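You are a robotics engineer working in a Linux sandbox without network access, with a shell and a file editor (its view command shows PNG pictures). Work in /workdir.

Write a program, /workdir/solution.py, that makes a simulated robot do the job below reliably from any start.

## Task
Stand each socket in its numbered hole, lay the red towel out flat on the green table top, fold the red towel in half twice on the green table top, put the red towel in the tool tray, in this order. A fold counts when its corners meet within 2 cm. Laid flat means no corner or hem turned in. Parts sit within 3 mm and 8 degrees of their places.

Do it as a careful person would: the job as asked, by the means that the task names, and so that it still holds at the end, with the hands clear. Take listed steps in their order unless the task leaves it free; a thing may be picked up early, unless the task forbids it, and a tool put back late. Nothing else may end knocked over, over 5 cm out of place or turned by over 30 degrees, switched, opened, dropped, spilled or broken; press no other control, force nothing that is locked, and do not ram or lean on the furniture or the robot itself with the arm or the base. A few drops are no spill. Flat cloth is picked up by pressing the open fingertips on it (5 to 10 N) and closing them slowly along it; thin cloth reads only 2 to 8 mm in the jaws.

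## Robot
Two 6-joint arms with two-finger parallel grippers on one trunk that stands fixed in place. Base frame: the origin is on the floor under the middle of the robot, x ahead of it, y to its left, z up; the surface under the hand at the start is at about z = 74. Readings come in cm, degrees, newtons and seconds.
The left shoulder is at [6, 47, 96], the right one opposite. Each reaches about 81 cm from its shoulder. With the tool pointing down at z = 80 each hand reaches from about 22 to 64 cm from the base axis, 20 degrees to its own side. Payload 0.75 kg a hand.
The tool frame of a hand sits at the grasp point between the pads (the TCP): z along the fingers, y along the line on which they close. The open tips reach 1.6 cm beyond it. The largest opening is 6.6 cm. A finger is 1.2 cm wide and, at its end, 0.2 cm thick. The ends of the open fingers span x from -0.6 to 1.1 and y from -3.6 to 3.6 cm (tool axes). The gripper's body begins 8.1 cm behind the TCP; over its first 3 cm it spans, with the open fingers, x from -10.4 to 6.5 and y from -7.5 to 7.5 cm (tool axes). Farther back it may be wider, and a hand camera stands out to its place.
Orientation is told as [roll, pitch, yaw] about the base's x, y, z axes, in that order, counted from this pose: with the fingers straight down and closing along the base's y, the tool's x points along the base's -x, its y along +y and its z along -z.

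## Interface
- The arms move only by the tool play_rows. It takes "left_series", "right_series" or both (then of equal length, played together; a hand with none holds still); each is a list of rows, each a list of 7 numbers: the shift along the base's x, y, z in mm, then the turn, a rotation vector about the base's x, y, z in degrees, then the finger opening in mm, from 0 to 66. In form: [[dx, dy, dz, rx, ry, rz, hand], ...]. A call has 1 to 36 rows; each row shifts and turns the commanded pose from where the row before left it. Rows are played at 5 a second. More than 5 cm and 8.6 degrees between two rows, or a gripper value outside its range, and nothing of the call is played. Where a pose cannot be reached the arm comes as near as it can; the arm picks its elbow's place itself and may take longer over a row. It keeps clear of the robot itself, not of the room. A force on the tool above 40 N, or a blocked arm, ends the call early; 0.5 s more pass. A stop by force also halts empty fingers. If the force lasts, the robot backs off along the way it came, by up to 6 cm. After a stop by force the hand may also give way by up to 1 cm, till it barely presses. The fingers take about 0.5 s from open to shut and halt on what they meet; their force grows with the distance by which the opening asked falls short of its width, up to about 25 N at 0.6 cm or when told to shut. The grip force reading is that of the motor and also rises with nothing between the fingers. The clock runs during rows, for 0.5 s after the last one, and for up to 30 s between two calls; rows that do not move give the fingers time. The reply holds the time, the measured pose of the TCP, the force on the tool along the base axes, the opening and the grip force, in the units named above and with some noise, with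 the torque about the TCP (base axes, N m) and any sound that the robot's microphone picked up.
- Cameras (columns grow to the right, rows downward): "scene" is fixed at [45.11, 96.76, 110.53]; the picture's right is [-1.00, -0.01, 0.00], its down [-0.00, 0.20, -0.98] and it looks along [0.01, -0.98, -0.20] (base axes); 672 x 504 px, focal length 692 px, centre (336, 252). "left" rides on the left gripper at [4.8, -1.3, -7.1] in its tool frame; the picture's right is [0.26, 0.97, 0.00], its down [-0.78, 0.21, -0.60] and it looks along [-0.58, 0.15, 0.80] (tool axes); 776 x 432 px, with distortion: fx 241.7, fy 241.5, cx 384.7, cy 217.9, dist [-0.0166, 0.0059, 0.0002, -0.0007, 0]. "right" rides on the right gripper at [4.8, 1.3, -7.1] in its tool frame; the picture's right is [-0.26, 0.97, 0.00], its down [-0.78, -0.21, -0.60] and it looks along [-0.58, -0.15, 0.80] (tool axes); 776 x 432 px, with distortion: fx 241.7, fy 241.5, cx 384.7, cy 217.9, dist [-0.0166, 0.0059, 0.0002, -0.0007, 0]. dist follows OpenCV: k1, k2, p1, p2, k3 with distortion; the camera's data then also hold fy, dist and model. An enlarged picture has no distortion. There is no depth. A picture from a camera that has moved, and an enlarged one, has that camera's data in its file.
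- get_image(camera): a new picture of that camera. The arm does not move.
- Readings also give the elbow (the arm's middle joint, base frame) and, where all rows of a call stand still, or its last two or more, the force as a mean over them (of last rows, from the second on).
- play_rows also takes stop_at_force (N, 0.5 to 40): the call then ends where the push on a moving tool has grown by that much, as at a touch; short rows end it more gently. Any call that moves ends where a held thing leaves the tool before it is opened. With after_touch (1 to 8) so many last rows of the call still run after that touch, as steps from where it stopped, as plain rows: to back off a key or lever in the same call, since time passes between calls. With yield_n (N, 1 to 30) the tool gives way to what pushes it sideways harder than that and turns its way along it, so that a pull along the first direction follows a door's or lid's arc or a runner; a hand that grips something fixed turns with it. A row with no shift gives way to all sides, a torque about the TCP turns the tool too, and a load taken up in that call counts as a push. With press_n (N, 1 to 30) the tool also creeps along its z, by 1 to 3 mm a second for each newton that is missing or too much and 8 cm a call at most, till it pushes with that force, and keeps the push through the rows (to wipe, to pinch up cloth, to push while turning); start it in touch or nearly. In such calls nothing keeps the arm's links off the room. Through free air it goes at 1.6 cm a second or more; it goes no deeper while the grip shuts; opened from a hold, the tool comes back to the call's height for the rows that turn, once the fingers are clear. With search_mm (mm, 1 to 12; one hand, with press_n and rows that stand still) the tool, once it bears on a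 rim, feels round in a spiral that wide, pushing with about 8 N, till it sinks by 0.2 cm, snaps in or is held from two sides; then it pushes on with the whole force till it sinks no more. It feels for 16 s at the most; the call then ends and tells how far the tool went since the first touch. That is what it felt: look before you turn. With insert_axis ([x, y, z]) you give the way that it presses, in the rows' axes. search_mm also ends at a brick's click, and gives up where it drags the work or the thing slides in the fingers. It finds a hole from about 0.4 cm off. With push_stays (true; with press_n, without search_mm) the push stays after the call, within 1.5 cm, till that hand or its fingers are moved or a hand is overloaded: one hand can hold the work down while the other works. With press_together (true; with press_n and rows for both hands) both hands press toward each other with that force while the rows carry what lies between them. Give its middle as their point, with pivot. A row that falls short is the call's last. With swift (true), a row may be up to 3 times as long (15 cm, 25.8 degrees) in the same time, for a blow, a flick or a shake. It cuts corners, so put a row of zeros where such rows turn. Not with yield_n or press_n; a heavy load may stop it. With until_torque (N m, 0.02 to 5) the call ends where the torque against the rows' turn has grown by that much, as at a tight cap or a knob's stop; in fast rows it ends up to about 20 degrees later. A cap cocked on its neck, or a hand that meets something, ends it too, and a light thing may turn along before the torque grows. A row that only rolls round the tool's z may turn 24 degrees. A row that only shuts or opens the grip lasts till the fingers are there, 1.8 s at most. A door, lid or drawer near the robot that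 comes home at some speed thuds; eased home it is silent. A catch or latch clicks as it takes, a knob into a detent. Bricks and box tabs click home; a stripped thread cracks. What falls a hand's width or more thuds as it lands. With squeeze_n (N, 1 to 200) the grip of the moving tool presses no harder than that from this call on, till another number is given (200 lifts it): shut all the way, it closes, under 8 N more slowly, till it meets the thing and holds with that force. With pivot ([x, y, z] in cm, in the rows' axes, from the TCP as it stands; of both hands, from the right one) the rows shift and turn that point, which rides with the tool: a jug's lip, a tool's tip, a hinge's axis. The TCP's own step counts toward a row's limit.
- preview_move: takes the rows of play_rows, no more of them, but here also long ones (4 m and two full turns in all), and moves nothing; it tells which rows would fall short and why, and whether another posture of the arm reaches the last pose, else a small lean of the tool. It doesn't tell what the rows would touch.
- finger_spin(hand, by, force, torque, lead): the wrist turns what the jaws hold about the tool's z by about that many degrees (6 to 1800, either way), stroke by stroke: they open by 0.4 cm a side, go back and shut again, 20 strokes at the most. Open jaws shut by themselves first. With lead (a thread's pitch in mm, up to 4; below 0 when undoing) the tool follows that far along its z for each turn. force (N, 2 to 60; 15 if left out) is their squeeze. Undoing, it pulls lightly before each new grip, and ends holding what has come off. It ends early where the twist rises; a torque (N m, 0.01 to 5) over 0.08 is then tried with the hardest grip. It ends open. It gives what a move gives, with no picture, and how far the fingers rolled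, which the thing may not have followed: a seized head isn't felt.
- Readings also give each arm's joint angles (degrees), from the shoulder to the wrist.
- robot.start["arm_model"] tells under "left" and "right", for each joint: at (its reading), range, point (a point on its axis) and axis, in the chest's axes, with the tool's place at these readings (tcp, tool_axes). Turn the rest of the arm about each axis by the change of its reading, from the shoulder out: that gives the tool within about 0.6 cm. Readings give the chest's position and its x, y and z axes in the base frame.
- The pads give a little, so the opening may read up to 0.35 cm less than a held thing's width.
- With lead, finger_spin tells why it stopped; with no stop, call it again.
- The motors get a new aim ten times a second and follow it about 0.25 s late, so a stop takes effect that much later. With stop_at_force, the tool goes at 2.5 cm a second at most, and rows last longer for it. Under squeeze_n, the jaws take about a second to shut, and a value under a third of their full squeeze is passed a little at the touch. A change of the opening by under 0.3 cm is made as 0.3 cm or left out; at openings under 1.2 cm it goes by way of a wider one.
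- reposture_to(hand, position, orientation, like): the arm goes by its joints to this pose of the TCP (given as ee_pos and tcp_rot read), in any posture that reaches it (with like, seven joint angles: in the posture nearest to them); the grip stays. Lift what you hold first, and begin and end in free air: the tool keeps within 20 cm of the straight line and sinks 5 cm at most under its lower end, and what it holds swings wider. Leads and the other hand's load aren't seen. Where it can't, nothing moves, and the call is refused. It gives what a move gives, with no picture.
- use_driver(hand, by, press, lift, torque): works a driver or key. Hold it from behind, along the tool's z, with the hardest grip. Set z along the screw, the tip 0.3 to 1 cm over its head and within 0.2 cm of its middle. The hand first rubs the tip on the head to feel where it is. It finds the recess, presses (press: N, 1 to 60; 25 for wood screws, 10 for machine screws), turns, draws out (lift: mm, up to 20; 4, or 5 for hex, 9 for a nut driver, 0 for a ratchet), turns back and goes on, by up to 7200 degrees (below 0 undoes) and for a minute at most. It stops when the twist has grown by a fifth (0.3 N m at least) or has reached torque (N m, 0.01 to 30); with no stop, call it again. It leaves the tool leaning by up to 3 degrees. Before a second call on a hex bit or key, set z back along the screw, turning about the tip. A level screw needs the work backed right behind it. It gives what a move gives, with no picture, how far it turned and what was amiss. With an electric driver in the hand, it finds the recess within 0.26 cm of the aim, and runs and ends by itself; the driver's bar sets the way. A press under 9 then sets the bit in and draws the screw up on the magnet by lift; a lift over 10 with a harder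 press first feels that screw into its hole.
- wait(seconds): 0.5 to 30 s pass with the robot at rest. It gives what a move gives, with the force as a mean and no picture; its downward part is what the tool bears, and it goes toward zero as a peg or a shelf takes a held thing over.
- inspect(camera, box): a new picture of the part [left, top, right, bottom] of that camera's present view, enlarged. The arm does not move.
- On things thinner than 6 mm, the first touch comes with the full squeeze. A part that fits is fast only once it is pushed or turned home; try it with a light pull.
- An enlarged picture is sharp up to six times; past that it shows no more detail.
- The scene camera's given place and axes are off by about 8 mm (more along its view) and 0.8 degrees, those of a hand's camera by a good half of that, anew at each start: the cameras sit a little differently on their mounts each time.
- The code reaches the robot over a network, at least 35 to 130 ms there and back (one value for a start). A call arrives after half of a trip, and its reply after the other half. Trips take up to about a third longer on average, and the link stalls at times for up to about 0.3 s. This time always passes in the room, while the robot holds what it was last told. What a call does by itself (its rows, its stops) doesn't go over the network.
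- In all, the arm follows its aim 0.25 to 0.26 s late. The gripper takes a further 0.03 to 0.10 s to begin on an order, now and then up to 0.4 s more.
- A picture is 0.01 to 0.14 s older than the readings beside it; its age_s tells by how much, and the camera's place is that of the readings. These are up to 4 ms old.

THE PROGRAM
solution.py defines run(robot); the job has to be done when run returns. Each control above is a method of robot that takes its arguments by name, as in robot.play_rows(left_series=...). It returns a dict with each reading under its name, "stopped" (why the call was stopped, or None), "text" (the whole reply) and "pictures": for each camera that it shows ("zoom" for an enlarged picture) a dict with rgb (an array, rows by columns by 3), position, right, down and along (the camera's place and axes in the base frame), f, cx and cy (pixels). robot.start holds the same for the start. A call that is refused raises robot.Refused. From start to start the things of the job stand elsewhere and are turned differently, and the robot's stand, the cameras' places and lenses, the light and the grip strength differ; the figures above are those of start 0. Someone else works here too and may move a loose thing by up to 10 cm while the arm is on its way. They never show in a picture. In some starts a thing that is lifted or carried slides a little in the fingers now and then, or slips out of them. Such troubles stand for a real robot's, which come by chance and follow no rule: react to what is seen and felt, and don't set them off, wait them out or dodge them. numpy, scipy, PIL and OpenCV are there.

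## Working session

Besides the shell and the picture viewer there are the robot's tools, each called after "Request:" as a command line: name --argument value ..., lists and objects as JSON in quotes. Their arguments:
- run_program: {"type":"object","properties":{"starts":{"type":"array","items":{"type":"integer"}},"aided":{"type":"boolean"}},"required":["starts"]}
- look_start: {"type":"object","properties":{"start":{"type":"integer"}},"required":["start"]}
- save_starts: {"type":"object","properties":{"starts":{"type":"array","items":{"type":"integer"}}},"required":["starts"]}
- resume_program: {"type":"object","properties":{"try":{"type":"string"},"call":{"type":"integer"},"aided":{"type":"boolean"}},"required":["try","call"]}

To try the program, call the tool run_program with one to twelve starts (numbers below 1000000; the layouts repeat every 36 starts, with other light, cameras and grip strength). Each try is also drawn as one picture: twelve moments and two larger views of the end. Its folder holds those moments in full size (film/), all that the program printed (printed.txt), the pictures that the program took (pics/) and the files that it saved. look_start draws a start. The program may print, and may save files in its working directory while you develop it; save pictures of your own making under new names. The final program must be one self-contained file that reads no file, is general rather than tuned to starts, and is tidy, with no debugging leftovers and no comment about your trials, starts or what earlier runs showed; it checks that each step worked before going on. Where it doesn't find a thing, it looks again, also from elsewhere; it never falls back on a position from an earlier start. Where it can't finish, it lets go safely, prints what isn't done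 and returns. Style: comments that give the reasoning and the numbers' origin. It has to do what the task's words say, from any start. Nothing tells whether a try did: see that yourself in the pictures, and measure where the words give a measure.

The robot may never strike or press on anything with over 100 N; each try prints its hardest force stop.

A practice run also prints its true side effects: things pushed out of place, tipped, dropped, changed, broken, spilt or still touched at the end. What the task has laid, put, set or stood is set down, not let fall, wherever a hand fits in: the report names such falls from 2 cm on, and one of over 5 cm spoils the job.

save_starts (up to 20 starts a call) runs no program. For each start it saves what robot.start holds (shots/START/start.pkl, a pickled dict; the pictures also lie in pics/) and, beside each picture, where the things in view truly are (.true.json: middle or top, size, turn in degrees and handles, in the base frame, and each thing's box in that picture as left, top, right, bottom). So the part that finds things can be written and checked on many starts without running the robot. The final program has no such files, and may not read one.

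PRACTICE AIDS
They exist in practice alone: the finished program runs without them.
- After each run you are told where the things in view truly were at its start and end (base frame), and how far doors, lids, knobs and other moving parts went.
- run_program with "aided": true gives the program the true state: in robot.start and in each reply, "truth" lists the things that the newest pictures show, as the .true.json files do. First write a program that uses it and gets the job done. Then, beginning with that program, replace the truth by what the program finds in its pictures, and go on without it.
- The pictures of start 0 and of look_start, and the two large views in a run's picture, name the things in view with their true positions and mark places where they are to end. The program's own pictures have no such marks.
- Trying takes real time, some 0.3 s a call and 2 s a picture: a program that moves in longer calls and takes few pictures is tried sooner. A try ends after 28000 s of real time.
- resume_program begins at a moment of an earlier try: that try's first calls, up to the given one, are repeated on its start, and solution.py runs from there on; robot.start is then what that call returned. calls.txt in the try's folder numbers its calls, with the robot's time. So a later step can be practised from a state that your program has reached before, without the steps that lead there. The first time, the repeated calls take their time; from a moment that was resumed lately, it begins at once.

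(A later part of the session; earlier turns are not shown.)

Request:
run_program --starts '[200,203,206,209,212,215,218,221,224,227,230,233]' --aided false

```text
start 200: the program ran to its end; ended at 657 s after 404 calls; force stops 0; side effects: none; picture: runs/063_start200/film.png
truly, at the start (base frame, cm): socket block middle [68.0, -49.9, 75.3], turned -53.0 degrees; thirteen millimetre socket middle [36.4, -42.3, 76.3], turned 93.0 degrees; seventeen millimetre socket middle [47.8, -57.2, 76.3], turned 93.0 degrees; nineteen millimetre socket middle [41.8, -49.5, 76.3], turned 93.0 degrees; twenty-two millimetre socket middle [46.9, -41.7, 76.3], turned 93.0 degrees; twenty-seven millimetre socket middle [37.3, -57.3, 76.3], turned 93.0 degrees; red towel middle [45.8, -18.8, 75.4], its own corners [[41.2, -16.2, 74.1], [38.6, -28.5, 77.6], [49.0, -29.6, 74.1], [56.0, -8.1, 74.1]], 35% lying open; green table top top [60.0, 7.7, 74.0], turned 90.0 degrees; tray top [41.8, -49.0, 74.4], turned 93.0 degrees; tool tray middle [41.8, -49.0, 75.1], turned 93.0 degrees
truly, at the end (base frame, cm): socket block middle [67.5, -49.9, 75.3], turned -53.0 degrees; thirteen millimetre socket middle [62.2, -41.7, 76.9], turned 149.0 degrees; seventeen millimetre socket middle [64.7, -45.0, 76.9], turned 124.0 degrees; nineteen millimetre socket middle [67.4, -48.6, 76.9], turned 143.0 degrees; twenty-two millimetre socket middle [70.2, -52.4, 76.9], turned 50.0 degrees; twenty-seven millimetre socket middle [73.4, -56.6, 76.9], turned 174.0 degrees; red towel middle [41.6, -47.5, 74.8], its own corners [[34.8, -57.0, 75.8], [40.7, -49.3, 75.5], [34.5, -56.8, 74.5], [34.5, -56.8, 75.8]], 27% lying open; green table top top [60.0, 7.7, 74.0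], turned 90.0 degrees; tray top [41.8, -49.0, 74.4], turned 93.0 degrees; tool tray middle [41.8, -49.0, 75.1], turned 93.0 degrees; folded blue t-shirt middle [45.9, 60.3, 76.9], turned -89.0 degrees; folded blue t-shirt middle [47.6, 60.8, 74.9], turned -91.0 degrees
Done: the sockets stand in their holes, and the towel lies folded in the tray.
calls 404 t 656.9 wall 1815

start 203: the program ran to its end; ended at 766 s after 481 calls; force stops 0; side effects: none; picture: runs/063_start203/film.png
truly, at the start (base frame, cm): socket block middle [58.4, -51.8, 75.3], turned -81.0 degrees; thirteen millimetre socket middle [44.1, -54.0, 76.3], turned -89.0 degrees; seventeen millimetre socket middle [33.3, -38.7, 76.3], turned -89.0 degrees; nineteen millimetre socket middle [39.0, -46.6, 76.3], turned -89.0 degrees; twenty-two millimetre socket middle [33.6, -54.2, 76.3], turned -89.0 degrees; twenty-seven millimetre socket middle [43.8, -39.0, 76.3], turned -89.0 degrees; red towel middle [49.6, -16.8, 75.6], its own corners [[45.5, -17.1, 74.1], [45.3, -28.1, 77.6], [55.1, -27.3, 74.1], [55.7, -2.7, 74.1]], 31% lying open; green table top top [60.0, 7.7, 74.0], turned 90.0 degrees; tray top [39.0, -47.1, 74.4], turned -89.0 degrees; tool tray middle [39.0, -47.1, 75.1], turned -89.0 degrees
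truly, at the end (base frame, cm): socket block middle [58.6, -51.2, 75.3], turned -82.0 degrees; thirteen millimetre socket middle [58.0, -41.5, 76.9], turned -30.0 degrees; seventeen millimetre socket middle [58.5, -45.5, 76.9], turned -168.0 degrees; nineteen millimetre socket middle [59.1, -50.0, 76.9], turned -40.0 degrees; twenty-two millimetre socket middle [59.8, -54.7, 76.9], turned -9.0 degrees; twenty-seven millimetre socket middle [60.5, -59.9, 76.9], turned -158.0 degrees; red towel middle [38.3, -44.1, 74.8], its own corners [[32.1, -54.2, 74.5], [29.5, -50.5, 74.5], [31.9, -53.9, 74.7], [32.2, -54.3, 74.7]], 27% lying open; green table top top [60.0, 7.7, 74.0], turned 90.0 degrees; tray top [39.0, -45.7, 74.4], turned -89.0 degrees; tool tray middle [39.0, -45.7, 75.1], turned -89.0 degrees; folded blue t-shirt middle [45.9, 60.3, 76.9], turned -89.0 degrees; folded blue t-shirt middle [47.6, 60.8, 74.9], turned -91.0 degrees
Done: the sockets stand in their holes, and the towel lies folded in the tray.
calls 481 t 765.7 wall 1907

start 206: the program ran to its end; ended at 722 s after 455 calls; force stops 0; side effects: none; picture: runs/063_start206/film.png
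truly, at the start (base frame, cm): socket block middle [70.8, -45.9, 75.3], turned 99.0 degrees; thirteen millimetre socket middle [45.1, -54.9, 76.3], turned -89.0 degrees; seventeen millimetre socket middle [34.4, -39.5, 76.3], turned -89.0 degrees; nineteen millimetre socket middle [40.0, -47.4, 76.3], turned -89.0 degrees; twenty-two millimetre socket middle [34.6, -55.0, 76.3], turned -89.0 degrees; twenty-seven millimetre socket middle [44.9, -39.9, 76.3], turned -89.0 degrees; red towel middle [48.3, -17.0, 75.8], its own corners [[43.9, -16.9, 74.1], [41.1, -28.2, 77.1], [50.3, -23.2, 74.1], [55.2, -2.7, 74.1]], 26% lying open; green table top top [60.0, 7.7, 74.0], turned 90.0 degrees; tray top [40.0, -47.9, 74.4], turned -89.0 degrees; tool tray middle [40.0, -47.9, 75.1], turned -89.0 degrees
truly, at the end (base frame, cm): socket block middle [70.5, -45.8, 75.3], turned 100.0 degrees; thirteen millimetre socket middle [71.4, -55.5, 76.9], turned -49.0 degrees; seventeen millimetre socket middle [70.7, -51.5, 76.9], turned -161.0 degrees; nineteen millimetre socket middle [70.0, -47.1, 76.9], turned -42.0 degrees; twenty-two millimetre socket middle [69.2, -42.3, 76.9], turned -29.0 degrees; twenty-seven millimetre socket middle [68.4, -37.2, 76.9], turned -120.0 degrees; red towel middle [39.6, -45.8, 74.8], its own corners [[32.0, -54.8, 74.5], [33.1, -55.7, 74.5], [33.6, -55.8, 75.5], [35.1, -53.3, 77.6]], 27% lying open; green table top top [60.0, 7.7, 74.0], turned 90.0 degrees; tray top [40.0, -47.8, 74.4], turned -89.0 degrees; tool tray middle [40.0, -47.8, 75.1], turned -89.0 degrees; folded blue t-shirt middle [45.9, 60.3, 76.9], turned -89.0 degrees; folded blue t-shirt middle [47.6, 60.8, 74.9], turned -91.0 degrees
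Done: the sockets stand in their holes, and the towel lies folded in the tray.
calls 455 t 721.6 wall 1958

start 209: the program ran to its end; ended at 1151 s after 702 calls; force stops 0; side effects: none; picture: runs/063_start209/film.png
truly, at the start (base frame, cm): socket block middle [62.9, -51.2, 75.3], turned 99.0 degrees; thirteen millimetre socket middle [45.1, -54.2, 76.3], turned -90.0 degrees; seventeen millimetre socket middle [34.7, -38.6, 76.3], turned -90.0 degrees; nineteen millimetre socket middle [40.1, -46.7, 76.3], turned -90.0 degrees; twenty-two millimetre socket middle [34.6, -54.1, 76.3], turned -90.0 degrees; twenty-seven millimetre socket middle [45.2, -39.2, 76.3], turned -90.0 degrees; red towel middle [46.8, -17.8, 75.7], its own corners [[43.7, -14.5, 74.1], [35.4, -24.3, 77.6], [47.2, -32.4, 74.1], [61.9, -10.4, 74.1]], 36% lying open; green table top top [60.0, 7.7, 74.0], turned 90.0 degrees; tray top [40.1, -47.2, 74.4], turned -90.0 degrees; tool tray middle [40.1, -47.2, 75.1], turned -90.0 degrees
truly, at the end (base frame, cm): socket block middle [62.5, -49.4, 75.3], turned 97.0 degrees; thirteen millimetre socket middle [63.1, -59.1, 76.9], turned -138.0 degrees; seventeen millimetre socket middle [62.4, -54.9, 76.9], turned -59.0 degrees; nineteen millimetre socket middle [62.0, -50.6, 76.9], turned -40.0 degrees; twenty-two millimetre socket middle [61.4, -45.8, 76.9], turned -10.0 degrees; twenty-seven millimetre socket middle [60.8, -40.7, 76.9], turned -61.0 degrees; red towel middle [47.7, 1.7, 74.4], its own corners [[31.6, 19.2, 74.7], [59.1, 19.2, 75.7], [55.2, -17.1, 74.2], [38.8, -17.8, 75.0]], 79% lying open; green table top top [60.0, 7.7, 74.0], turned 90.0 degrees; tray top [40.1, -47.2, 74.4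], turned -90.0 degrees; tool tray middle [40.1, -47.2, 75.1], turned -90.0 degrees; folded blue t-shirt middle [45.9, 60.3, 76.9], turned -89.0 degrees; folded blue t-shirt middle [47.6, 60.8, 74.9], turned -91.0 degrees
Stopped: time. Not done: lay the towel out flat; fold the towel twice; put the towel in the tray.
calls 702 t 1150.7 wall 3398

start 212: the program ran to its end; ended at 479 s after 317 calls; force stops 0; side effects: none; picture: runs/063_start212/film.png
truly, at the start (base frame, cm): socket block middle [71.6, -46.9, 75.3], turned 38.0 degrees; thirteen millimetre socket middle [45.3, -53.3, 76.3], turned -91.0 degrees; seventeen millimetre socket middle [35.1, -37.6, 76.3], turned -91.0 degrees; nineteen millimetre socket middle [40.5, -45.7, 76.3], turned -91.0 degrees; twenty-two millimetre socket middle [34.8, -53.1, 76.3], turned -91.0 degrees; twenty-seven millimetre socket middle [45.6, -38.3, 76.3], turned -91.0 degrees; red towel middle [46.9, -18.4, 75.8], its own corners [[41.9, -17.7, 74.1], [43.7, -30.7, 77.6], [51.8, -27.4, 74.1], [52.9, -7.7, 74.1]], 29% lying open; green table top top [60.0, 7.7, 74.0], turned 90.0 degrees; tray top [40.4, -46.2, 74.4], turned -91.0 degrees; tool tray middle [40.4, -46.2, 75.1], turned -91.0 degrees
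truly, at the end (base frame, cm): socket block middle [70.1, -47.1, 75.3], turned 37.0 degrees; thirteen millimetre socket middle [62.0, -52.4, 76.9], turned -121.0 degrees; seventeen millimetre socket middle [65.3, -49.9, 76.9], turned -163.0 degrees; nineteen millimetre socket middle [68.8, -47.3, 76.9], turned -43.0 degrees; twenty-two millimetre socket middle [72.6, -44.3, 76.9], turned -31.0 degrees; twenty-seven millimetre socket middle [76.7, -41.2, 76.9], turned -128.0 degrees; red towel middle [39.9, -44.2, 74.9], its own corners [[33.2, -52.9, 75.9], [33.4, -53.4, 75.8], [33.3, -54.0, 75.7], [35.1, -53.1, 75.8]], 26% lying open; green table top top [60.0, 7.7, 74.0], turned 90.0 degrees; tray top [40.5, -45.9, 74.4], turned -91.0 degrees; tool tray middle [40.5, -45.9, 75.1], turned -91.0 degrees; folded blue t-shirt middle [45.9, 60.3, 76.9], turned -89.0 degrees; folded blue t-shirt middle [47.6, 60.8, 74.9], turned -91.0 degrees
Done: the sockets stand in their holes, and the towel lies folded in the tray.
calls 317 t 479.1 wall 1140

start 215: the program ran to its end; ended at 844 s after 505 calls; force stops 0; side effects: none; picture: runs/063_start215/film.png
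truly, at the start (base frame, cm): socket block middle [70.7, -40.7, 75.3], turned -79.0 degrees; thirteen millimetre socket middle [36.3, -51.0, 76.3], turned -180.0 degrees; seventeen millimetre socket middle [51.7, -40.4, 76.3], turned -180.0 degrees; nineteen millimetre socket middle [43.8, -46.0, 76.3], turned -180.0 degrees; twenty-two millimetre socket middle [36.2, -40.5, 76.3], turned -180.0 degrees; twenty-seven millimetre socket middle [51.3, -50.9, 76.3], turned -180.0 degrees; red towel middle [49.6, -22.7, 75.8], its own corners [[44.1, -19.0, 74.1], [38.8, -29.2, 75.4], [56.3, -28.1, 74.1], [60.0, -9.6, 74.1]], 32% lying open; green table top top [60.0, 7.7, 74.0], turned 90.0 degrees; tray top [43.3, -46.0, 74.4], turned -180.0 degrees; tool tray middle [43.3, -46.0, 75.1], turned -180.0 degrees
truly, at the end (base frame, cm): socket block middle [70.5, -40.8, 75.3], turned -79.0 degrees; thirteen millimetre socket middle [69.3, -31.1, 76.9], turned 141.0 degrees; seventeen millimetre socket middle [70.0, -35.2, 76.9], turned 180.0 degrees; nineteen millimetre socket middle [70.9, -39.6, 76.9], turned 141.0 degrees; twenty-two millimetre socket middle [72.0, -44.3, 76.9], turned 109.0 degrees; twenty-seven millimetre socket middle [73.0, -49.3, 76.9], turned -134.0 degrees; red towel middle [43.3, -43.5, 74.9], its own corners [[36.4, -50.6, 76.2], [36.8, -51.7, 75.9], [36.9, -52.7, 74.7], [38.7, -52.7, 74.5]], 26% lying open; green table top top [60.0, 7.7, 74.0], turned 90.0 degrees; tray top [43.4, -42.1, 74.4], turned 179.0 degrees; tool tray middle [43.4, -42.1, 75.1], turned 179.0 degrees; folded blue t-shirt middle [45.9, 60.3, 76.9], turned -89.0 degrees; folded blue t-shirt middle [47.6, 60.8, 74.9], turned -91.0 degrees
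Done: the sockets stand in their holes, and the towel lies folded in the tray.
calls 505 t 844.1 wall 2320

start 218: the program ran to its end; ended at 509 s after 315 calls; force stops 0; side effects: none; picture: runs/063_start218/film.png
truly, at the start (base frame, cm): socket block middle [64.3, -48.0, 75.3], turned -59.0 degrees; thirteen millimetre socket middle [46.8, -55.2, 76.3], turned -90.0 degrees; seventeen millimetre socket middle [36.4, -39.6, 76.3], turned -90.0 degrees; nineteen millimetre socket middle [41.8, -47.7, 76.3], turned -90.0 degrees; twenty-two millimetre socket middle [36.3, -55.1, 76.3], turned -90.0 degrees; twenty-seven millimetre socket middle [46.9, -40.2, 76.3], turned -90.0 degrees; red towel middle [49.4, -16.1, 75.6], its own corners [[45.2, -17.6, 74.1], [44.3, -26.8, 77.6], [50.2, -27.5, 74.1], [59.7, -5.2, 74.1]], 29% lying open; green table top top [60.0, 7.7, 74.0], turned 90.0 degrees; tray top [41.8, -48.2, 74.4], turned -90.0 degrees; tool tray middle [41.8, -48.2, 75.1], turned -90.0 degrees
truly, at the end (base frame, cm): socket block middle [63.9, -48.2, 75.3], turned -58.0 degrees; thirteen millimetre socket middle [59.2, -39.5, 76.9], turned -58.0 degrees; seventeen millimetre socket middle [61.5, -43.1, 76.9], turned -161.0 degrees; nineteen millimetre socket middle [63.9, -46.9, 76.9], turned -39.0 degrees; twenty-two millimetre socket middle [66.4, -50.9, 76.9], turned -40.0 degrees; twenty-seven millimetre socket middle [69.2, -55.2, 76.9], turned -90.0 degrees; red towel middle [41.1, -45.5, 75.0], its own corners [[34.2, -52.9, 74.8], [34.7, -55.5, 74.7], [34.6, -55.7, 74.5], [33.7, -50.5, 74.8]], 26% lying open; green table top top [60.0, 7.7, 74.0], turned 90.0 degrees; tray top [41.8, -48.1, 74.4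], turned -90.0 degrees; tool tray middle [41.8, -48.1, 75.1], turned -90.0 degrees; folded blue t-shirt middle [45.9, 60.3, 76.9], turned -89.0 degrees; folded blue t-shirt middle [47.6, 60.8, 74.9], turned -91.0 degrees
Done: the sockets stand in their holes, and the towel lies folded in the tray.
calls 315 t 509.0 wall 1428

start 221: the program ran to its end; ended at 1146 s after 717 calls; force stops 0; side effects: none; picture: runs/063_start221/film.png
truly, at the start (base frame, cm): socket block middle [71.2, -38.2, 75.3], turned 97.0 degrees; thirteen millimetre socket middle [44.8, -54.8, 76.3], turned -95.0 degrees; seventeen millimetre socket middle [35.8, -38.4, 76.3], turned -95.0 degrees; nineteen millimetre socket middle [40.5, -46.8, 76.3], turned -95.0 degrees; twenty-two millimetre socket middle [34.4, -53.8, 76.3], turned -95.0 degrees; twenty-seven millimetre socket middle [46.2, -39.8, 76.3], turned -95.0 degrees; red towel middle [45.0, -16.9, 75.7], its own corners [[41.6, -14.8, 74.1], [36.0, -25.2, 77.6], [47.6, -31.8, 74.1], [57.1, -9.3, 74.1]], 33% lying open; green table top top [60.0, 7.7, 74.0], turned 90.0 degrees; tray top [40.5, -47.3, 74.4], turned -95.0 degrees; tool tray middle [40.5, -47.3, 75.1], turned -95.0 degrees
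truly, at the end (base frame, cm): socket block middle [71.3, -38.6, 75.3], turned 97.0 degrees; thirteen millimetre socket middle [71.9, -48.3, 76.9], turned -46.0 degrees; seventeen millimetre socket middle [71.4, -44.2, 76.9], turned -45.0 degrees; nineteen millimetre socket middle [70.8, -39.8, 76.9], turned -136.0 degrees; twenty-two millimetre socket middle [70.1, -35.1, 76.9], turned -15.0 degrees; twenty-seven millimetre socket middle [69.5, -30.0, 76.9], turned -126.0 degrees; red towel middle [44.1, 3.6, 74.5], its own corners [[42.7, 26.3, 74.9], [52.3, 2.2, 74.6], [35.5, -15.6, 74.6], [34.1, -10.6, 75.3]], 49% lying open; green table top top [60.0, 7.7, 74.0], turned 90.0 degrees; tray top [40.5, -47.3, 74.4], turned -95.0 degrees; tool tray middle [40.5, -47.3, 75.1], turned -95.0 degrees; folded blue t-shirt middle [45.9, 60.3, 76.9], turned -89.0 degrees; folded blue t-shirt middle [47.6, 60.8, 74.9], turned -91.0 degrees
Stopped: time. Not done: lay the towel out flat; fold the towel twice; put the towel in the tray.
calls 717 t 1146.0 wall 2757

start 224: the program ran to its end; ended at 593 s after 355 calls; force stops 0; side effects: none; picture: runs/063_start224/film.png
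truly, at the start (base frame, cm): socket block middle [69.4, -48.0, 75.3], turned -57.0 degrees; thirteen millimetre socket middle [44.9, -55.0, 76.3], turned -90.0 degrees; seventeen millimetre socket middle [34.3, -39.6, 76.3], turned -90.0 degrees; nineteen millimetre socket middle [39.8, -47.6, 76.3], turned -90.0 degrees; twenty-two millimetre socket middle [34.4, -55.1, 76.3], turned -90.0 degrees; twenty-seven millimetre socket middle [44.8, -40.0, 76.3], turned -90.0 degrees; red towel middle [45.8, -18.3, 75.7], its own corners [[42.1, -18.7, 74.1], [43.0, -29.8, 77.7], [50.4, -27.5, 75.0], [50.7, -4.1, 74.1]], 30% lying open; green table top top [60.0, 7.7, 74.0], turned 90.0 degrees; tray top [39.8, -48.1, 74.4], turned -90.0 degrees; tool tray middle [39.8, -48.1, 75.1], turned -90.0 degrees
truly, at the end (base frame, cm): socket block middle [68.9, -48.0, 75.3], turned -57.0 degrees; thirteen millimetre socket middle [64.3, -39.5, 76.9], turned -49.0 degrees; seventeen millimetre socket middle [66.5, -42.9, 76.9], turned -48.0 degrees; nineteen millimetre socket middle [68.8, -46.7, 76.9], turned -133.0 degrees; twenty-two millimetre socket middle [71.5, -50.7, 76.9], turned 1.0 degrees; twenty-seven millimetre socket middle [74.3, -55.0, 76.9], turned -167.0 degrees; red towel middle [39.1, -46.4, 74.9], its own corners [[32.7, -53.1, 74.5], [33.1, -56.6, 74.5], [34.0, -56.0, 74.9], [32.7, -54.9, 75.7]], 26% lying open; green table top top [60.0, 7.7, 74.0], turned 90.0 degrees; tray top [39.9, -46.9, 74.4], turned -90.0 degrees; tool tray middle [39.9, -46.9, 75.1], turned -90.0 degrees; folded blue t-shirt middle [45.9, 60.3, 76.9], turned -89.0 degrees; folded blue t-shirt middle [47.6, 60.8, 74.9], turned -91.0 degrees
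Done: the sockets stand in their holes, and the towel lies folded in the tray.
calls 355 t 592.9 wall 1540

start 227: the program ran to its end; ended at 897 s after 535 calls; force stops 0; side effects: none; picture: runs/063_start227/film.png
truly, at the start (base frame, cm): socket block middle [76.1, -42.7, 75.3], turned 139.0 degrees; thirteen millimetre socket middle [43.9, -53.2, 76.3], turned -89.0 degrees; seventeen millimetre socket middle [33.2, -37.8, 76.3], turned -89.0 degrees; nineteen millimetre socket middle [38.8, -45.7, 76.3], turned -89.0 degrees; twenty-two millimetre socket middle [33.4, -53.3, 76.3], turned -89.0 degrees; twenty-seven millimetre socket middle [43.7, -38.2, 76.3], turned -89.0 degrees; red towel middle [46.4, -16.0, 75.8], its own corners [[43.3, -13.4, 74.1], [37.8, -24.6, 77.6], [44.4, -24.0, 75.4], [61.9, -9.2, 74.1]], 32% lying open; green table top top [60.0, 7.7, 74.0], turned 90.0 degrees; tray top [38.8, -46.2, 74.4], turned -89.0 degrees; tool tray middle [38.8, -46.2, 75.1], turned -89.0 degrees
truly, at the end (base frame, cm): socket block middle [74.7, -42.3, 75.3], turned 136.0 degrees; thirteen millimetre socket middle [81.3, -49.5, 76.9], turned -46.0 degrees; seventeen millimetre socket middle [78.3, -46.7, 76.9], turned -166.0 degrees; nineteen millimetre socket middle [75.1, -43.6, 76.9], turned -48.0 degrees; twenty-two millimetre socket middle [71.7, -40.3, 76.9], turned -8.0 degrees; twenty-seven millimetre socket middle [67.9, -36.6, 76.9], turned -121.0 degrees; red towel middle [38.3, -45.5, 74.9], its own corners [[30.5, -54.3, 74.5], [33.2, -55.8, 74.5], [32.5, -54.6, 75.8], [32.3, -53.2, 77.4]], 26% lying open; green table top top [60.0, 7.7, 74.0], turned 90.0 degrees; tray top [38.8, -46.1, 74.4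], turned -89.0 degrees; tool tray middle [38.8, -46.1, 75.1], turned -89.0 degrees; folded blue t-shirt middle [45.9, 60.3, 76.9], turned -89.0 degrees; folded blue t-shirt middle [47.6, 60.8, 74.9], turned -91.0 degrees
Done: the sockets stand in their holes, and the towel lies folded in the tray.
calls 535 t 897.3 wall 2348

start 230: the program ran to its end; ended at 1192 s after 727 calls; force stops 0; side effects: none; picture: runs/063_start230/film.png
truly, at the start (base frame, cm): socket block middle [74.7, -42.3, 75.3], turned 28.0 degrees; thirteen millimetre socket middle [44.6, -53.3, 76.3], turned -88.0 degrees; seventeen millimetre socket middle [33.6, -38.1, 76.3], turned -88.0 degrees; nineteen millimetre socket middle [39.4, -45.9, 76.3], turned -88.0 degrees; twenty-two millimetre socket middle [34.2, -53.6, 76.3], turned -88.0 degrees; twenty-seven millimetre socket middle [44.1, -38.3, 76.3], turned -88.0 degrees; red towel middle [47.7, -13.5, 75.6], its own corners [[43.2, -12.1, 74.1], [42.6, -24.8, 77.6], [50.8, -23.8, 74.1], [58.1, -3.5, 74.1]], 32% lying open; green table top top [60.0, 7.7, 74.0], turned 90.0 degrees; tray top [39.4, -46.4, 74.4], turned -88.0 degrees; tool tray middle [39.4, -46.4, 75.1], turned -88.0 degrees
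truly, at the end (base frame, cm): socket block middle [72.6, -43.0, 75.3], turned 26.0 degrees; thirteen millimetre socket middle [63.5, -46.7, 76.9], turned -117.0 degrees; seventeen millimetre socket middle [67.2, -44.8, 76.9], turned -167.0 degrees; nineteen millimetre socket middle [71.3, -42.9, 76.9], turned -43.0 degrees; twenty-two millimetre socket middle [75.5, -40.9, 76.9], turned -9.0 degrees; twenty-seven millimetre socket middle [80.3, -38.6, 76.9], turned -48.0 degrees; red towel middle [47.4, -1.1, 74.3], its own corners [[29.1, -17.3, 75.0], [32.7, 8.9, 74.1], [65.5, 15.5, 74.1], [66.7, -13.4, 74.9]], 94% lying open; green table top top [60.0, 7.7, 74.0], turned 90.0 degrees; tray top [39.4, -46.4, 74.4], turned -88.0 degrees; tool tray middle [39.4, -46.4, 75.1], turned -88.0 degrees; folded blue t-shirt middle [45.9, 60.3, 76.9], turned -89.0 degrees; folded blue t-shirt middle [47.6, 60.8, 74.9], turned -91.0 degrees
Stopped: time. Not done: lay the towel out flat; fold the towel twice; put the towel in the tray.
calls 727 t 1191.9 wall 3249

start 233: the program ran to its end; ended at 615 s after 393 calls; force stops 0; side effects: none; picture: runs/063_start233/film.png
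truly, at the start (base frame, cm): socket block middle [77.7, -43.9, 75.3], turned 27.0 degrees; thirteen millimetre socket middle [45.5, -55.3, 76.3], turned -90.0 degrees; seventeen millimetre socket middle [35.0, -39.8, 76.3], turned -90.0 degrees; nineteen millimetre socket middle [40.5, -47.8, 76.3], turned -90.0 degrees; twenty-two millimetre socket middle [35.0, -55.3, 76.3], turned -90.0 degrees; twenty-seven millimetre socket middle [45.5, -40.3, 76.3], turned -90.0 degrees; red towel middle [50.3, -14.3, 75.7], its own corners [[45.7, -14.0, 74.1], [46.1, -26.3, 77.6], [56.5, -22.7, 74.1], [57.2, -2.6, 74.1]], 29% lying open; green table top top [60.0, 7.7, 74.0], turned 90.0 degrees; tray top [40.5, -48.3, 74.4], turned -90.0 degrees; tool tray middle [40.5, -48.3, 75.1], turned -90.0 degrees
truly, at the end (base frame, cm): socket block middle [76.1, -44.0, 75.3], turned 27.0 degrees; thirteen millimetre socket middle [67.1, -47.9, 76.9], turned -72.0 degrees; seventeen millimetre socket middle [70.9, -46.0, 76.9], turned -151.0 degrees; nineteen millimetre socket middle [74.8, -44.0, 76.9], turned -48.0 degrees; twenty-two millimetre socket middle [79.0, -41.8, 76.9], turned -44.0 degrees; twenty-seven millimetre socket middle [83.7, -39.4, 76.9], turned -137.0 degrees; red towel middle [40.1, -47.3, 74.9], its own corners [[33.7, -57.0, 74.6], [33.7, -56.7, 74.5], [33.6, -56.8, 75.4], [34.3, -57.0, 74.8]], 26% lying open; green table top top [60.0, 7.7, 74.0], turned 90.0 degrees; tray top [40.5, -48.3, 74.4], turned -90.0 degrees; tool tray middle [40.5, -48.3, 75.1], turned -90.0 degrees; folded blue t-shirt middle [45.9, 60.3, 76.9], turned -89.0 degrees; folded blue t-shirt middle [47.6, 60.8, 74.9], turned -91.0 degrees
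Done: the sockets stand in their holes, and the towel lies folded in the tray.
calls 393 t 614.8 wall 1452
```

```bash
cd /workdir/runs; for s in 200 203 206 212 215 218 224 227 233; do echo "== $s"; grep -E "FLAT|FOLD1|RIM over|TAKEN|BAND|CORNER|STOWED|OUTLINE|OVERTURN|STROKE " 063_start$s/notes.txt | awk '/FLAT/{f=1; print prev} f{print} {prev=$0}' | sed -E 's/ w[0-9]+\]/]/; s/middle \[[^]]*\]//' | cut -c1-135 | tail -17; done
```

```text
== 200
[c324 t497] OUTLINE area 1133  [29.06 28.85] [38.93 39.45] 0.90 0
[c324 t497] FLAT
[c331 t507] FOLD1 True
[c353 t554] OUTLINE area 559  [14.4  14.63] [38.33 38.65] 0.57 1 over [ 1.95 -7.15  2.41  7.47]
[c353 t554] RIM over 2.18 aside 0.16
[c358 t564] TAKEN [0.08 0.18] 76.44 0.24 22.00
[c359 t564] BAND 0.00
[c367 t588] CORNER 3.48 -6.43
[c374 t602] CORNER 2.61 -6.49
[c385 t618] OUTLINE area 273  [14.79 14.6 ] [19.02 18.33] 0.54 2 over [ 2.55 -6.34  1.91  8.25]
[c385 t618] RIM over 2.23 aside 0.96
[c390 t628] TAKEN [0.17 0.92] 76.51 0.41 22.30
[c391 t628] BAND 0.00
[c393 t634] STOWED [ 41.59 -54.31  75.98] 0.43 2.76 None
[c402 t652] OUTLINE area 291  [14.81 14.46] [20.19 19.7 ] 0.38 beyond -1.93 2
== 203
[c407 t627] OUTLINE area 1131  [29.05 28.87] [39.14 39.27] 0.61 0
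[c407 t627] FLAT
[c414 t637] FOLD1 True
[c436 t682] OUTLINE area 558  [14.27 14.68] [38.29 38.94] 0.52 1 over [ 1.98 -7.48  2.63  7.19]
[c436 t682] RIM over 2.31 aside -0.15
[c441 t693] TAKEN [ 0.15 -0.1 ] 76.72 0.26 24.00
[c442 t693] BAND 0.00
[c450 t716] CORNER 2.20 -6.90
[c461 t731] OUTLINE area 273  [14.81 14.92] [18.19 18.75] 0.60 2 over [ 2.45 -6.68  1.94  8.23]
[c461 t731] RIM over 2.19 aside 0.77
[c467 t743] TAKEN [0.2  0.94] 76.62 0.33 23.60
[c468 t743] BAND 0.00
[c470 t748] STOWED [ 38.61 -52.43  75.93] 0.33 11.87 None
[c479 t761] OUTLINE area 312  [13.95 17.06] [21.25 20.34] 2.90 beyond -1.35 None
== 206
[c368 t568] FLAT
[c375 t579] FOLD1 True
[c397 t618] OUTLINE area 564  [14.43 14.86] [38.69 38.7 ] 0.84 1 over [ 2.25 -7.54  2.24  7.32]
[c397 t618] RIM over 2.24 aside -0.11
[c402 t628] TAKEN [ 0.03 -0.11] 76.53 0.23 24.30
[c403 t628] BAND 0.00
[c411 t652] CORNER 2.35 -7.50
[c422 t667] OUTLINE area 271  [14.86 14.6 ] [18.99 17.89] 0.51 2 over [ 2.76 -7.56  1.84  7.  ]
[c422 t667] RIM over 2.30 aside -0.28
[c427 t677] TAKEN [-0.02 -0.27] 76.79 0.34 24.20
[c428 t677] BAND 0.60
[c436 t689] OUTLINE area 270  [14.93 14.58] [18.67 17.99] 0.50 2 over [ 2.67 -7.42  1.75  7.13]
[c436 t689] RIM over 2.21 aside -0.14
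[c441 t700] TAKEN [-0.13 -0.13] 76.88 0.34 23.80
[c442 t700] BAND 0.20
[c444 t704] STOWED [ 40.76 -52.72  76.11] 0.38 9.13 None
[c453 t717] OUTLINE area 305  [14.49 15.66] [20.55 20.1 ] 1.08 beyond -1.80 None
== 212
[c236 t330] OUTLINE area 1126  [28.94 28.64] [39.05 39.11] 0.73 0
[c236 t330] FLAT
[c243 t341] FOLD1 True
[c265 t381] OUTLINE area 564  [14.5  15.08] [37.44 39.42] 0.81 1 over [ 1.85 -7.17  2.53  7.89]
[c265 t381] RIM over 2.19 aside 0.36
[c270 t392] TAKEN [0.16 0.39] 76.68 0.22 33.40
[c271 t392] BAND 0.00
[c279 t415] CORNER 3.39 -7.20
[c286 t430] CORNER 2.78 -7.20
[c297 t444] OUTLINE area 273  [15.05 14.74] [18.34 18.51] 0.39 2 over [ 2.58 -7.26  2.33  7.48]
[c297 t444] RIM over 2.45 aside 0.11
[c303 t457] TAKEN [0.14 0.26] 76.82 0.41 32.60
[c304 t457] BAND 0.08
[c306 t462] STOWED [ 40.73 -50.91  75.93] 0.44 15.62 None
[c315 t474] OUTLINE area 304  [15.07 14.81] [20.42 20.41] 0.76 beyond -2.25 None
== 215
[c367 t584] OUTLINE area 305  [13.32 18.33] [20.79 22.06] 3.91 None
[c401 t641] OUTLINE area 903  [28.36 20.74] [36.3  39.61] 1.90 None
[c429 t688] OUTLINE area 1142  [29.19 28.9 ] [39.27 39.77] 0.73 0
[c429 t688] OUTLINE area 1142  [29.19 28.9 ] [39.27 39.77] 0.73 0
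[c429 t688] FLAT
[c436 t699] FOLD1 True
[c459 t747] OUTLINE area 571  [14.95 14.69] [37.92 39.5 ] 0.57 1 over [ 1.44 -7.3   3.11  7.3 ]
[c459 t747] RIM over 2.28 aside 0.00
[c464 t758] TAKEN [0.17 0.04] 76.69 0.22 33.20
[c465 t758] BAND 0.00
[c473 t782] CORNER 2.48 -9.00
[c484 t798] OUTLINE area 283  [14.88 15.03] [19.03 18.98] 1.09 2 over [ 3.18 -9.18  3.71  5.84]
[c484 t798] RIM over 3.44 aside -1.67
[c491 t821] TAKEN [ 0.29 -1.44] 76.55 0.62 17.50
[c492 t821] BAND 0.00
[c494 t826] STOWED [ 42.97 -51.05  76.07] 0.53 20.93 None
[c503 t840] OUTLINE area 302  [14.84 14.81] [20.01 20.95] 0.63 beyond 0.31 None
== 218
[c228 t336] OUTLINE area 1158  [29.37 29.4 ] [39.31 39.75] 0.69 0
[c228 t336] FLAT
[c235 t347] FOLD1 True
[c257 t394] OUTLINE area 571  [14.81 14.87] [37.88 39.4 ] 0.71 1 over [ 1.56 -7.15  3.1   7.64]
[c257 t394] RIM over 2.33 aside 0.25
[c262 t404] TAKEN [0.07 0.37] 76.64 0.23 25.20
[c263 t404] BAND 0.00
[c271 t428] CORNER 2.81 -7.28
[c278 t442] CORNER 2.90 -7.20
[c285 t456] CORNER 2.78 -7.20
[c296 t471] OUTLINE area 269  [14.91 14.78] [17.97 18.41] 0.47 2 over [ 2.55 -7.7   2.76  7.07]
[c296 t471] RIM over 2.65 aside -0.31
[c301 t482] TAKEN [-0.08 -0.28] 76.91 0.33 24.50
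[c302 t482] BAND 0.00
[c304 t487] STOWED [ 41.05 -52.71  75.79] 0.35 9.27 None
[c313 t505] OUTLINE area 297  [14.94 14.64] [20.93 19.8 ] 1.24 beyond -0.90 None
== 224
[c280 t440] OUTLINE area 1151  [29.53 29.12] [39.07 39.65] 0.57 0
[c280 t440] FLAT
[c287 t451] FOLD1 True
[c309 t498] OUTLINE area 560  [14.67 14.58] [38.09 38.88] 0.93 1 over [ 1.52 -7.43  2.8   7.1 ]
[c309 t498] RIM over 2.16 aside -0.17
[c314 t510] TAKEN [ 0.04 -0.07] 76.72 0.29 24.00
[c315 t510] BAND 0.00
[c323 t534] CORNER 2.19 -7.80
[c334 t550] OUTLINE area 262  [14.8  14.46] [17.51 18.66] 1.27 2 over [ 2.12 -7.9   2.65  6.56]
[c334 t550] RIM over 2.39 aside -0.67
[c341 t569] TAKEN [ 0.17 -0.54] 76.58 0.50 24.10
[c342 t569] BAND 0.00
[c344 t574] STOWED [ 39.91 -53.01  76.05] 0.42 7.60 None
[c353 t588] OUTLINE area 290  [15.16 14.07] [19.8  20.17] 0.66 beyond -2.85 2
== 227
[c455 t739] OUTLINE area 1146  [29.41 28.97] [39.45 39.3 ] 0.88 0
[c455 t739] FLAT
[c462 t750] FOLD1 True
[c484 t800] OUTLINE area 558  [14.67 14.8 ] [37.55 38.87] 0.81 1 over [ 1.24 -7.08  2.72  7.65]
[c484 t800] RIM over 1.98 aside 0.29
[c489 t810] TAKEN [0.08 0.45] 76.69 0.22 32.90
[c490 t810] BAND 0.04
[c498 t835] CORNER 3.01 -6.14
[c505 t849] CORNER 2.51 -6.15
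[c516 t864] OUTLINE area 270  [15.15 14.73] [17.87 18.28] 0.43 2 over [ 2.53 -6.17  2.13  8.56]
[c516 t864] RIM over 2.33 aside 1.20
[c521 t875] TAKEN [-0.13  1.25] 76.75 0.36 32.20
[c522 t875] BAND 0.08
[c524 t880] STOWED [ 39.29 -51.22  75.91] 0.36 15.07 None
[c533 t893] OUTLINE area 296  [14.59 15.59] [19.26 20.08] 1.11 beyond -3.00 2
== 233
[c320 t475] OUTLINE area 1128  [28.81 28.96] [39.7  38.73] 0.80 0
[c320 t475] FLAT
[c327 t486] FOLD1 True
[c349 t532] OUTLINE area 566  [14.34 14.86] [38.55 39.01] 0.44 1 over [ 1.97 -7.8   2.68  7.04]
[c349 t532] RIM over 2.32 aside -0.38
[c354 t543] TAKEN [ 0.15 -0.41] 76.61 0.22 33.00
[c355 t543] BAND 0.00
[c363 t566] CORNER 1.95 -7.80
[c374 t582] OUTLINE area 274  [15.41 14.07] [18.39 18.94] 0.75 2 over [ 2.43 -7.84  1.61  6.2 ]
[c374 t582] RIM over 2.02 aside -0.82
[c379 t592] TAKEN [ 0.18 -0.7 ] 76.61 0.38 33.00
[c380 t592] BAND 0.00
[c382 t598] STOWED [ 41.5  -53.19  75.96] 0.38 5.53 None
[c391 t610] OUTLINE area 299  [15.13 14.61] [19.86 20.4 ] 0.53 beyond -2.55 None
```

```bash
cd /workdir/runs; for s in 209 221 230; do echo "== $s"; grep -E "FLAT|FOLD1|RIM over|TAKEN|CORNER|STOWED|OUTLINE|OVERTURN|STROKE |PEEL|TRAIL|DRAG|spread" 063_start$s/notes.txt | sed -E 's/ w[0-9]+\]/]/; s/middle \[[^]]*\]//; s/OUTLINE area//' | cut -c1-70 | tr '\n' '|' | sed -E 's/\[c([0-9]+) t[0-9]+\]/c\1/g; s/  +/ /g'; echo; done; cat ../dev/t_pic.py ../dev/t_seq.py ../dev/t_cor.py
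```

```text
== 209
c162 395 [21.57 41.44] [40.1 14.9] 24.52 None|c169 DRAG right [ 45.01 -13.27] [37.65 7.46] None|c182 474 [20.21 25.11] [19.06 28.85] 5.15 None|c191 spread True 16 -41 21|c211 1013 [35.34 35.1 ] [29.29 28.27] 0.51 None|c220 spread False -3 -142 131|c239 999 [33.08 36.21] [29.44 28.26] 1.41 None|c248 spread False -84 -116 -6|c269 1120 [28.89 28.74] [39.16 38.62] 1.09 0|c278 spread True -7 -46 45|c297 1123 [28.67 28.9 ] [38.99 39.29] 0.81 0|c297 FLAT|c304 FOLD1 True|c326 569 [14.44 14.86] [38.48 39.08] 0.41 1 over [ 1.8 -7.82|c326 RIM over 2.15 aside -0.40|c331 TAKEN [ 0.03 -0.32] 76.69 0.16 32.60|c340 CORNER 7.94 -8.10|c347 CORNER 3.46 -3.90|c354 CORNER 2.61 -3.30|c365 280 [16.72 12.93] [23.35 19.09] 4.42 None over [ 5.38 -4|c371 286 [16.41 13.98] [23.66 19.06] 5.11 None|c378 DRAG right [ 41.29 -18.2 ] [44.99 2.47] None|c391 284 [17.98 24.82] [16.16 15.56] 5.61 None|c400 spread True -41 -72 40|c419 357 [19.45 15.5 ] [36.51 17.37] 2.84 None|c427 DRAG left [45.06 17.81] [34.16 9.61] None|c440 408 [35.2 49.35] [20.95 12.61] 9.18 None|c448 DRAG left [29.46 11.33] [33.46 8.06] None|c461 399 [46.37 32.75] [14.56 13.71] 7.81 None|c468 TRAIL left|c484 310 [13.47 20.03] [26.84 24.65] 6.63 None|c493 spread True -12 -100 38|c510 385 [22.31 31.68] [16.59 21.94] 3.93 None|c519 spread False -15 -122 -8|c539 349 [15.61 14.8 ] [32.64 35.39] 8.38 None|c560 315 [10.71 20.46] [31.43 33.08] 10.62 None|c567 DRAG left [36.65 2.24] [48.21 3.92] None|c580 375 [18.16 20.16] [33.77 22.11] 4.20 None|c589 spread False 0 -138 24|c609 322 [11.68 17.22] [31.51 38. ] 10.37 None|c618 spread True 2 -2 91|c637 387 [19.78 15.77] [34.46 28.83] 6.43 None|c645 spread False -32 27 1|c671 411 [26.52 21.21] [49.02 23.33] 10.68 None|c679 spread True 18 -52 18|c700 909 [29.46 18.08] [39.7 37.82]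 2.05 None|
== 221
c136 373 [16.71 21.32] [19.08 27.11] 3.18 None|c143 DRAG right [ 55.73 -11.61] [45.57 2.01] None|c156 540 [29.02 7.75] [35.15 31.78] 3.06 None|c165 spread True -39 -28 41|c182 717 [31.82 36.25] [24.22 28.2 ] 7.67 None|c191 spread False -81 -121 -44|c211 1119 [29.73 28.48] [38.45 39.12] 2.25 None|c220 spread False 76 3 106|c239 971 [32.65 34.52] [29.89 28.98] 3.39 None|c248 spread True 5 -52 40|c266 1116 [38.61 38.7 ] [29.17 29.39] 2.69 None|c273 DRAG right [ 62.52 -11.65] [ 63. -20.21] None|c286 1126 [38.35 39.65] [29.29 29.34] 2.69 None|c293 DRAG right [40.26 6.66] [33.25 8.98] None|c306 1123 [38.92 39.49] [29.37 28.89] 2.99 None|c314 spread False -75 -115 -40|c333 1127 [29.13 29.31] [39.35 38.48] 2.50 None|c333 OVERTURN True|c342 spread False -2 -46 46|c361 713 [20.46 16.95] [40.18 37.96] 1.35 None|c370 spread True 2 -63 38|c389 1107 [28.94 28.77] [38.52 38.68] 1.27 0|c398 spread False 3 40 128|c418 1107 [27.88 29.2 ] [38.53 39.3 ] 1.23 None|c425 DRAG left [51.68 14.8 ] [57.07 25.76] None|c438 1071 [28.33 29.33] [38.62 39.17] 5.96 None|c444 1070 [28.46 29.31] [38.74 38.93] 5.87 None|c444 STROKE 0 1 [69.04 35.14] 5.87 1 2|c462 1079 [28.54 28.06] [38.83 37.67] 1.71 None|c468 1078 [28.61 28.15] [38.89 37.57] 1.74 None|c476 spread False 5 39 104|c495 1102 [29.22 28.07] [38.54 38.84] 0.84 None|c504 spread True 8 -56 44|c523 1071 [29.33 26.79] [39.56 37.65] 1.14 None|c532 spread False -5 -139 125|c551 1085 [27.02 29. ] [38.54 38.92] 1.08 None|c560 spread False -72 -103 19|c579 999 [35.85 33.49] [29.31 28.65] 1.63 None|c586 DRAG right [30.86 7.07] [33.25 4.04] None|c599 1030 [37.87 34.82] [29.69 28.55] 2.79 None|c608 spread False 67 36 128|c627 1099 [29.27 27.78] [38.74 38.95] 0.92 None|c636 spread True 7 -51 43|c655 1125 [28.96 28.93] [38.93 38.88] 1.01 0|c655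 FLAT|c662 FOLD1 True|c685 560 [14.46 14.66] [39.04 38.31] 1.55 None over [ 1.65 -|c691 572 [14.48 14.78] [39.43 38.77] 1.68 None|c691 PEEL left [0 1] [43.38 4.3 ]|c699 TRAIL left|c715 555 [19.67 14.88] [44.59 29.95] 2.51 None|
== 230
c190 352 [20.49 22.96] [17.7 19.99] 3.42 None|c198 DRAG right [56.57 -6.33] [45.64 1.98] None|c211 499 [27.97 19.02] [25.4 28.05] 3.64 None|c220 spread True -43 -48 33|c239 1044 [36.69 36.09] [29.81 27.47] 0.72 None|c248 spread False -2 -137 133|c267 1091 [38.89 36.36] [28.76 29.69] 0.97 None|c276 spread False -79 -121 -35|c295 1124 [28.63 29.28] [39.39 38.54] 0.85 0|c295 FLAT|c302 FOLD1 True|c324 562 [14.26 14.85] [38.42 38.86] 0.57 1 over [ 1.92 -7.4 |c324 RIM over 2.18 aside 0.02|c329 TAKEN [0.05 0.12] 76.62 0.24 20.70|c338 CORNER 1.51 -8.60|c346 CORNER 3.33 -8.25|c353 CORNER 1.66 -8.25|c361 CORNER 2.36 -8.24|c372 266 [14.95 14.74] [17.84 18.05] 0.62 2 over [ 2.61 -8.31|c372 RIM over 2.62 aside -0.94|c378 TAKEN [ 0.08 -0.83] 76.69 0.38 21.00|c381 STOWED [ 39.09 -50.91 75.88] 0.43 14.44 None|c390 320 [14.38 17.59] [21.88 19.68] 3.67 beyond 0.26 None|c396 269 [13.41 17.56] [21.8 15.74] 3.79 None over [21.9 -9|c402 306 [14.33 17.75] [20.83 19.33] 3.42 None|c410 DRAG right [ 42.39 -39.55] [42.92 4.06] None|c423 289 [13.54 18.61] [22.52 16.64] 4.20 None|c430 TRAIL left|c446 325 [16.08 26.87] [21.59 14.2 ] 5.98 None|c452 321 [19.43 24.47] [20.12 13.31] 4.96 None|c460 DRAG right [41.04 10.89] [52.15 -4.11] None|c473 334 [16.77 25.1 ] [21.46 14.07] 4.16 None|c481 DRAG right [39.36 -3.24] [34.39 -1.18] None|c494 331 [19.55 18.64] [26.87 15.83] 5.39 None|c503 spread False -40 -53 24|c534 556 [11.86 21.87] [40. 36.7] 7.34 None|c543 spread True -34 -26 37|c564 753 [ 8.49 31.32] [41.12 39.8 ] 1.92 None|c573 spread False -68 -105 -28|c592 957 [31.63 38.5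 ] [28.64 27.25] 1.56 None|c601 spread True -20 -63 41|c621 998 [31.73 38.84] [28.85 29.66] 2.32 None|c629 DRAG left [36.5 13.69] [32.8 19.05] None|c642 871 [27.59 33.75] [29.91 29.23] 3.73 None|c651 spread False -58 -67 26|c669 884 [27.81 29.22] [36.3 32.35] 5.80 None|c678 spread False -80 -99 0|c698 916 [35.35 32.97] [24.73 30.79] 4.68 None|c707 spread True -14 -36 54|c725 1095 [37.91 38.43] [28.81 29.76] 3.32 None|
# usage: t_pic.py COLS W run:call[,call] ...  raw pictures at these get_image calls (or ranges a-b); env CROP=l,t,r,b
from t_out import *
ims=[];lab=[]; cols=int(sys.argv[1]); W=int(sys.argv[2])
for a in sys.argv[3:]:
    n,cs=a.split(':'); n=n.replace('_','_start'); r=Run(n); sel=[]
    for c in cs.split(','):
        if '-' in c: lo,hi=map(int,c.split('-')); sel+=[k for k in r.files if lo<=k<=hi]
        else: sel.append(next(k for k in r.files if k>=int(c)))
    for c in sel:
        im=cv2.imread(r.files[c])
        if os.environ.get('CROP'): l,t,rr,b=map(int,os.environ['CROP'].split(',')); im=im[t:b,l:rr]
        elif im.shape[1]!=776: im=cv2.resize(im[100:100+374],(776,432))
        ims.append(im.copy()); lab.append('%s c%d %s'%(n.replace('start',''),c,r.log[c][1]['camera']))
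mont(ims,'/workdir/v/a.jpg',cols,W,lab)
import sys
from t_out import *
ims=[];lab=[]; cols=int(sys.argv[1]); W=int(sys.argv[2])
for a in sys.argv[3:]:
    n,rg=a.split(':'); lo,hi=map(int,rg.split('-')); r=Run(n.replace('_','_start'))
    for c,views in outlines(r)[lo:hi+1]:
        o=Outline(views); im,px=top(views,o.middle); t=r.truth[c].get('red towel')
        for i,p in enumerate(t['own_corners']): cv2.circle(im,tuple(int(a) for a in px(p)),3,(255,255,0),-1); cv2.putText(im,str(i),tuple(int(a) for a in px(p)+[4,-4]),0,0.8,(255,255,0),2)
        ims.append(im); lab.append('%s c%d a%d d%.1f'%(n[4:],c,o.area,o.dent))
mont(ims,'/workdir/v/a.jpg',cols,W,lab)
# close-ups of own corner k at outlines: run:call:k ...
import sys
from t_out import *
ims=[];lab=[]; cols=int(sys.argv[1]); W=int(sys.argv[2]); R={}
for a in sys.argv[3:]:
    n,c,k=a.split(':'); r=R.setdefault(n,None) or Run(n.replace('_','_start')); R[n]=r
    c,views=next(x for x in outlines(r) if x[0]>=int(c)); o=Outline(views); t=np.array(r.truth[c]['red towel']['own_corners'])
    C=o.corners.reshape(4,2); d=norm(C[:,None]-o.line).min(-1); q=C[d.argmax()] if k=='w' else t[int(k),:2]
    k=norm(t[:,:2]-q).argmin()
    im,px=top(views,q,rad=7,cell=0.05); cv2.circle(im,tuple(int(a) for a in px(t[k])),3,(255,255,0),-1); cv2.polylines(im,[px(C[[0,1,3,2]])],True,(255,0,0),1)
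    ims.append(im); lab.append('%s c%d k%d z%.1f d%.1f'%(n[4:],c,k,t[k,2],d.max()))
mont(ims,'/workdir/v/a.jpg',cols,W,lab)
```

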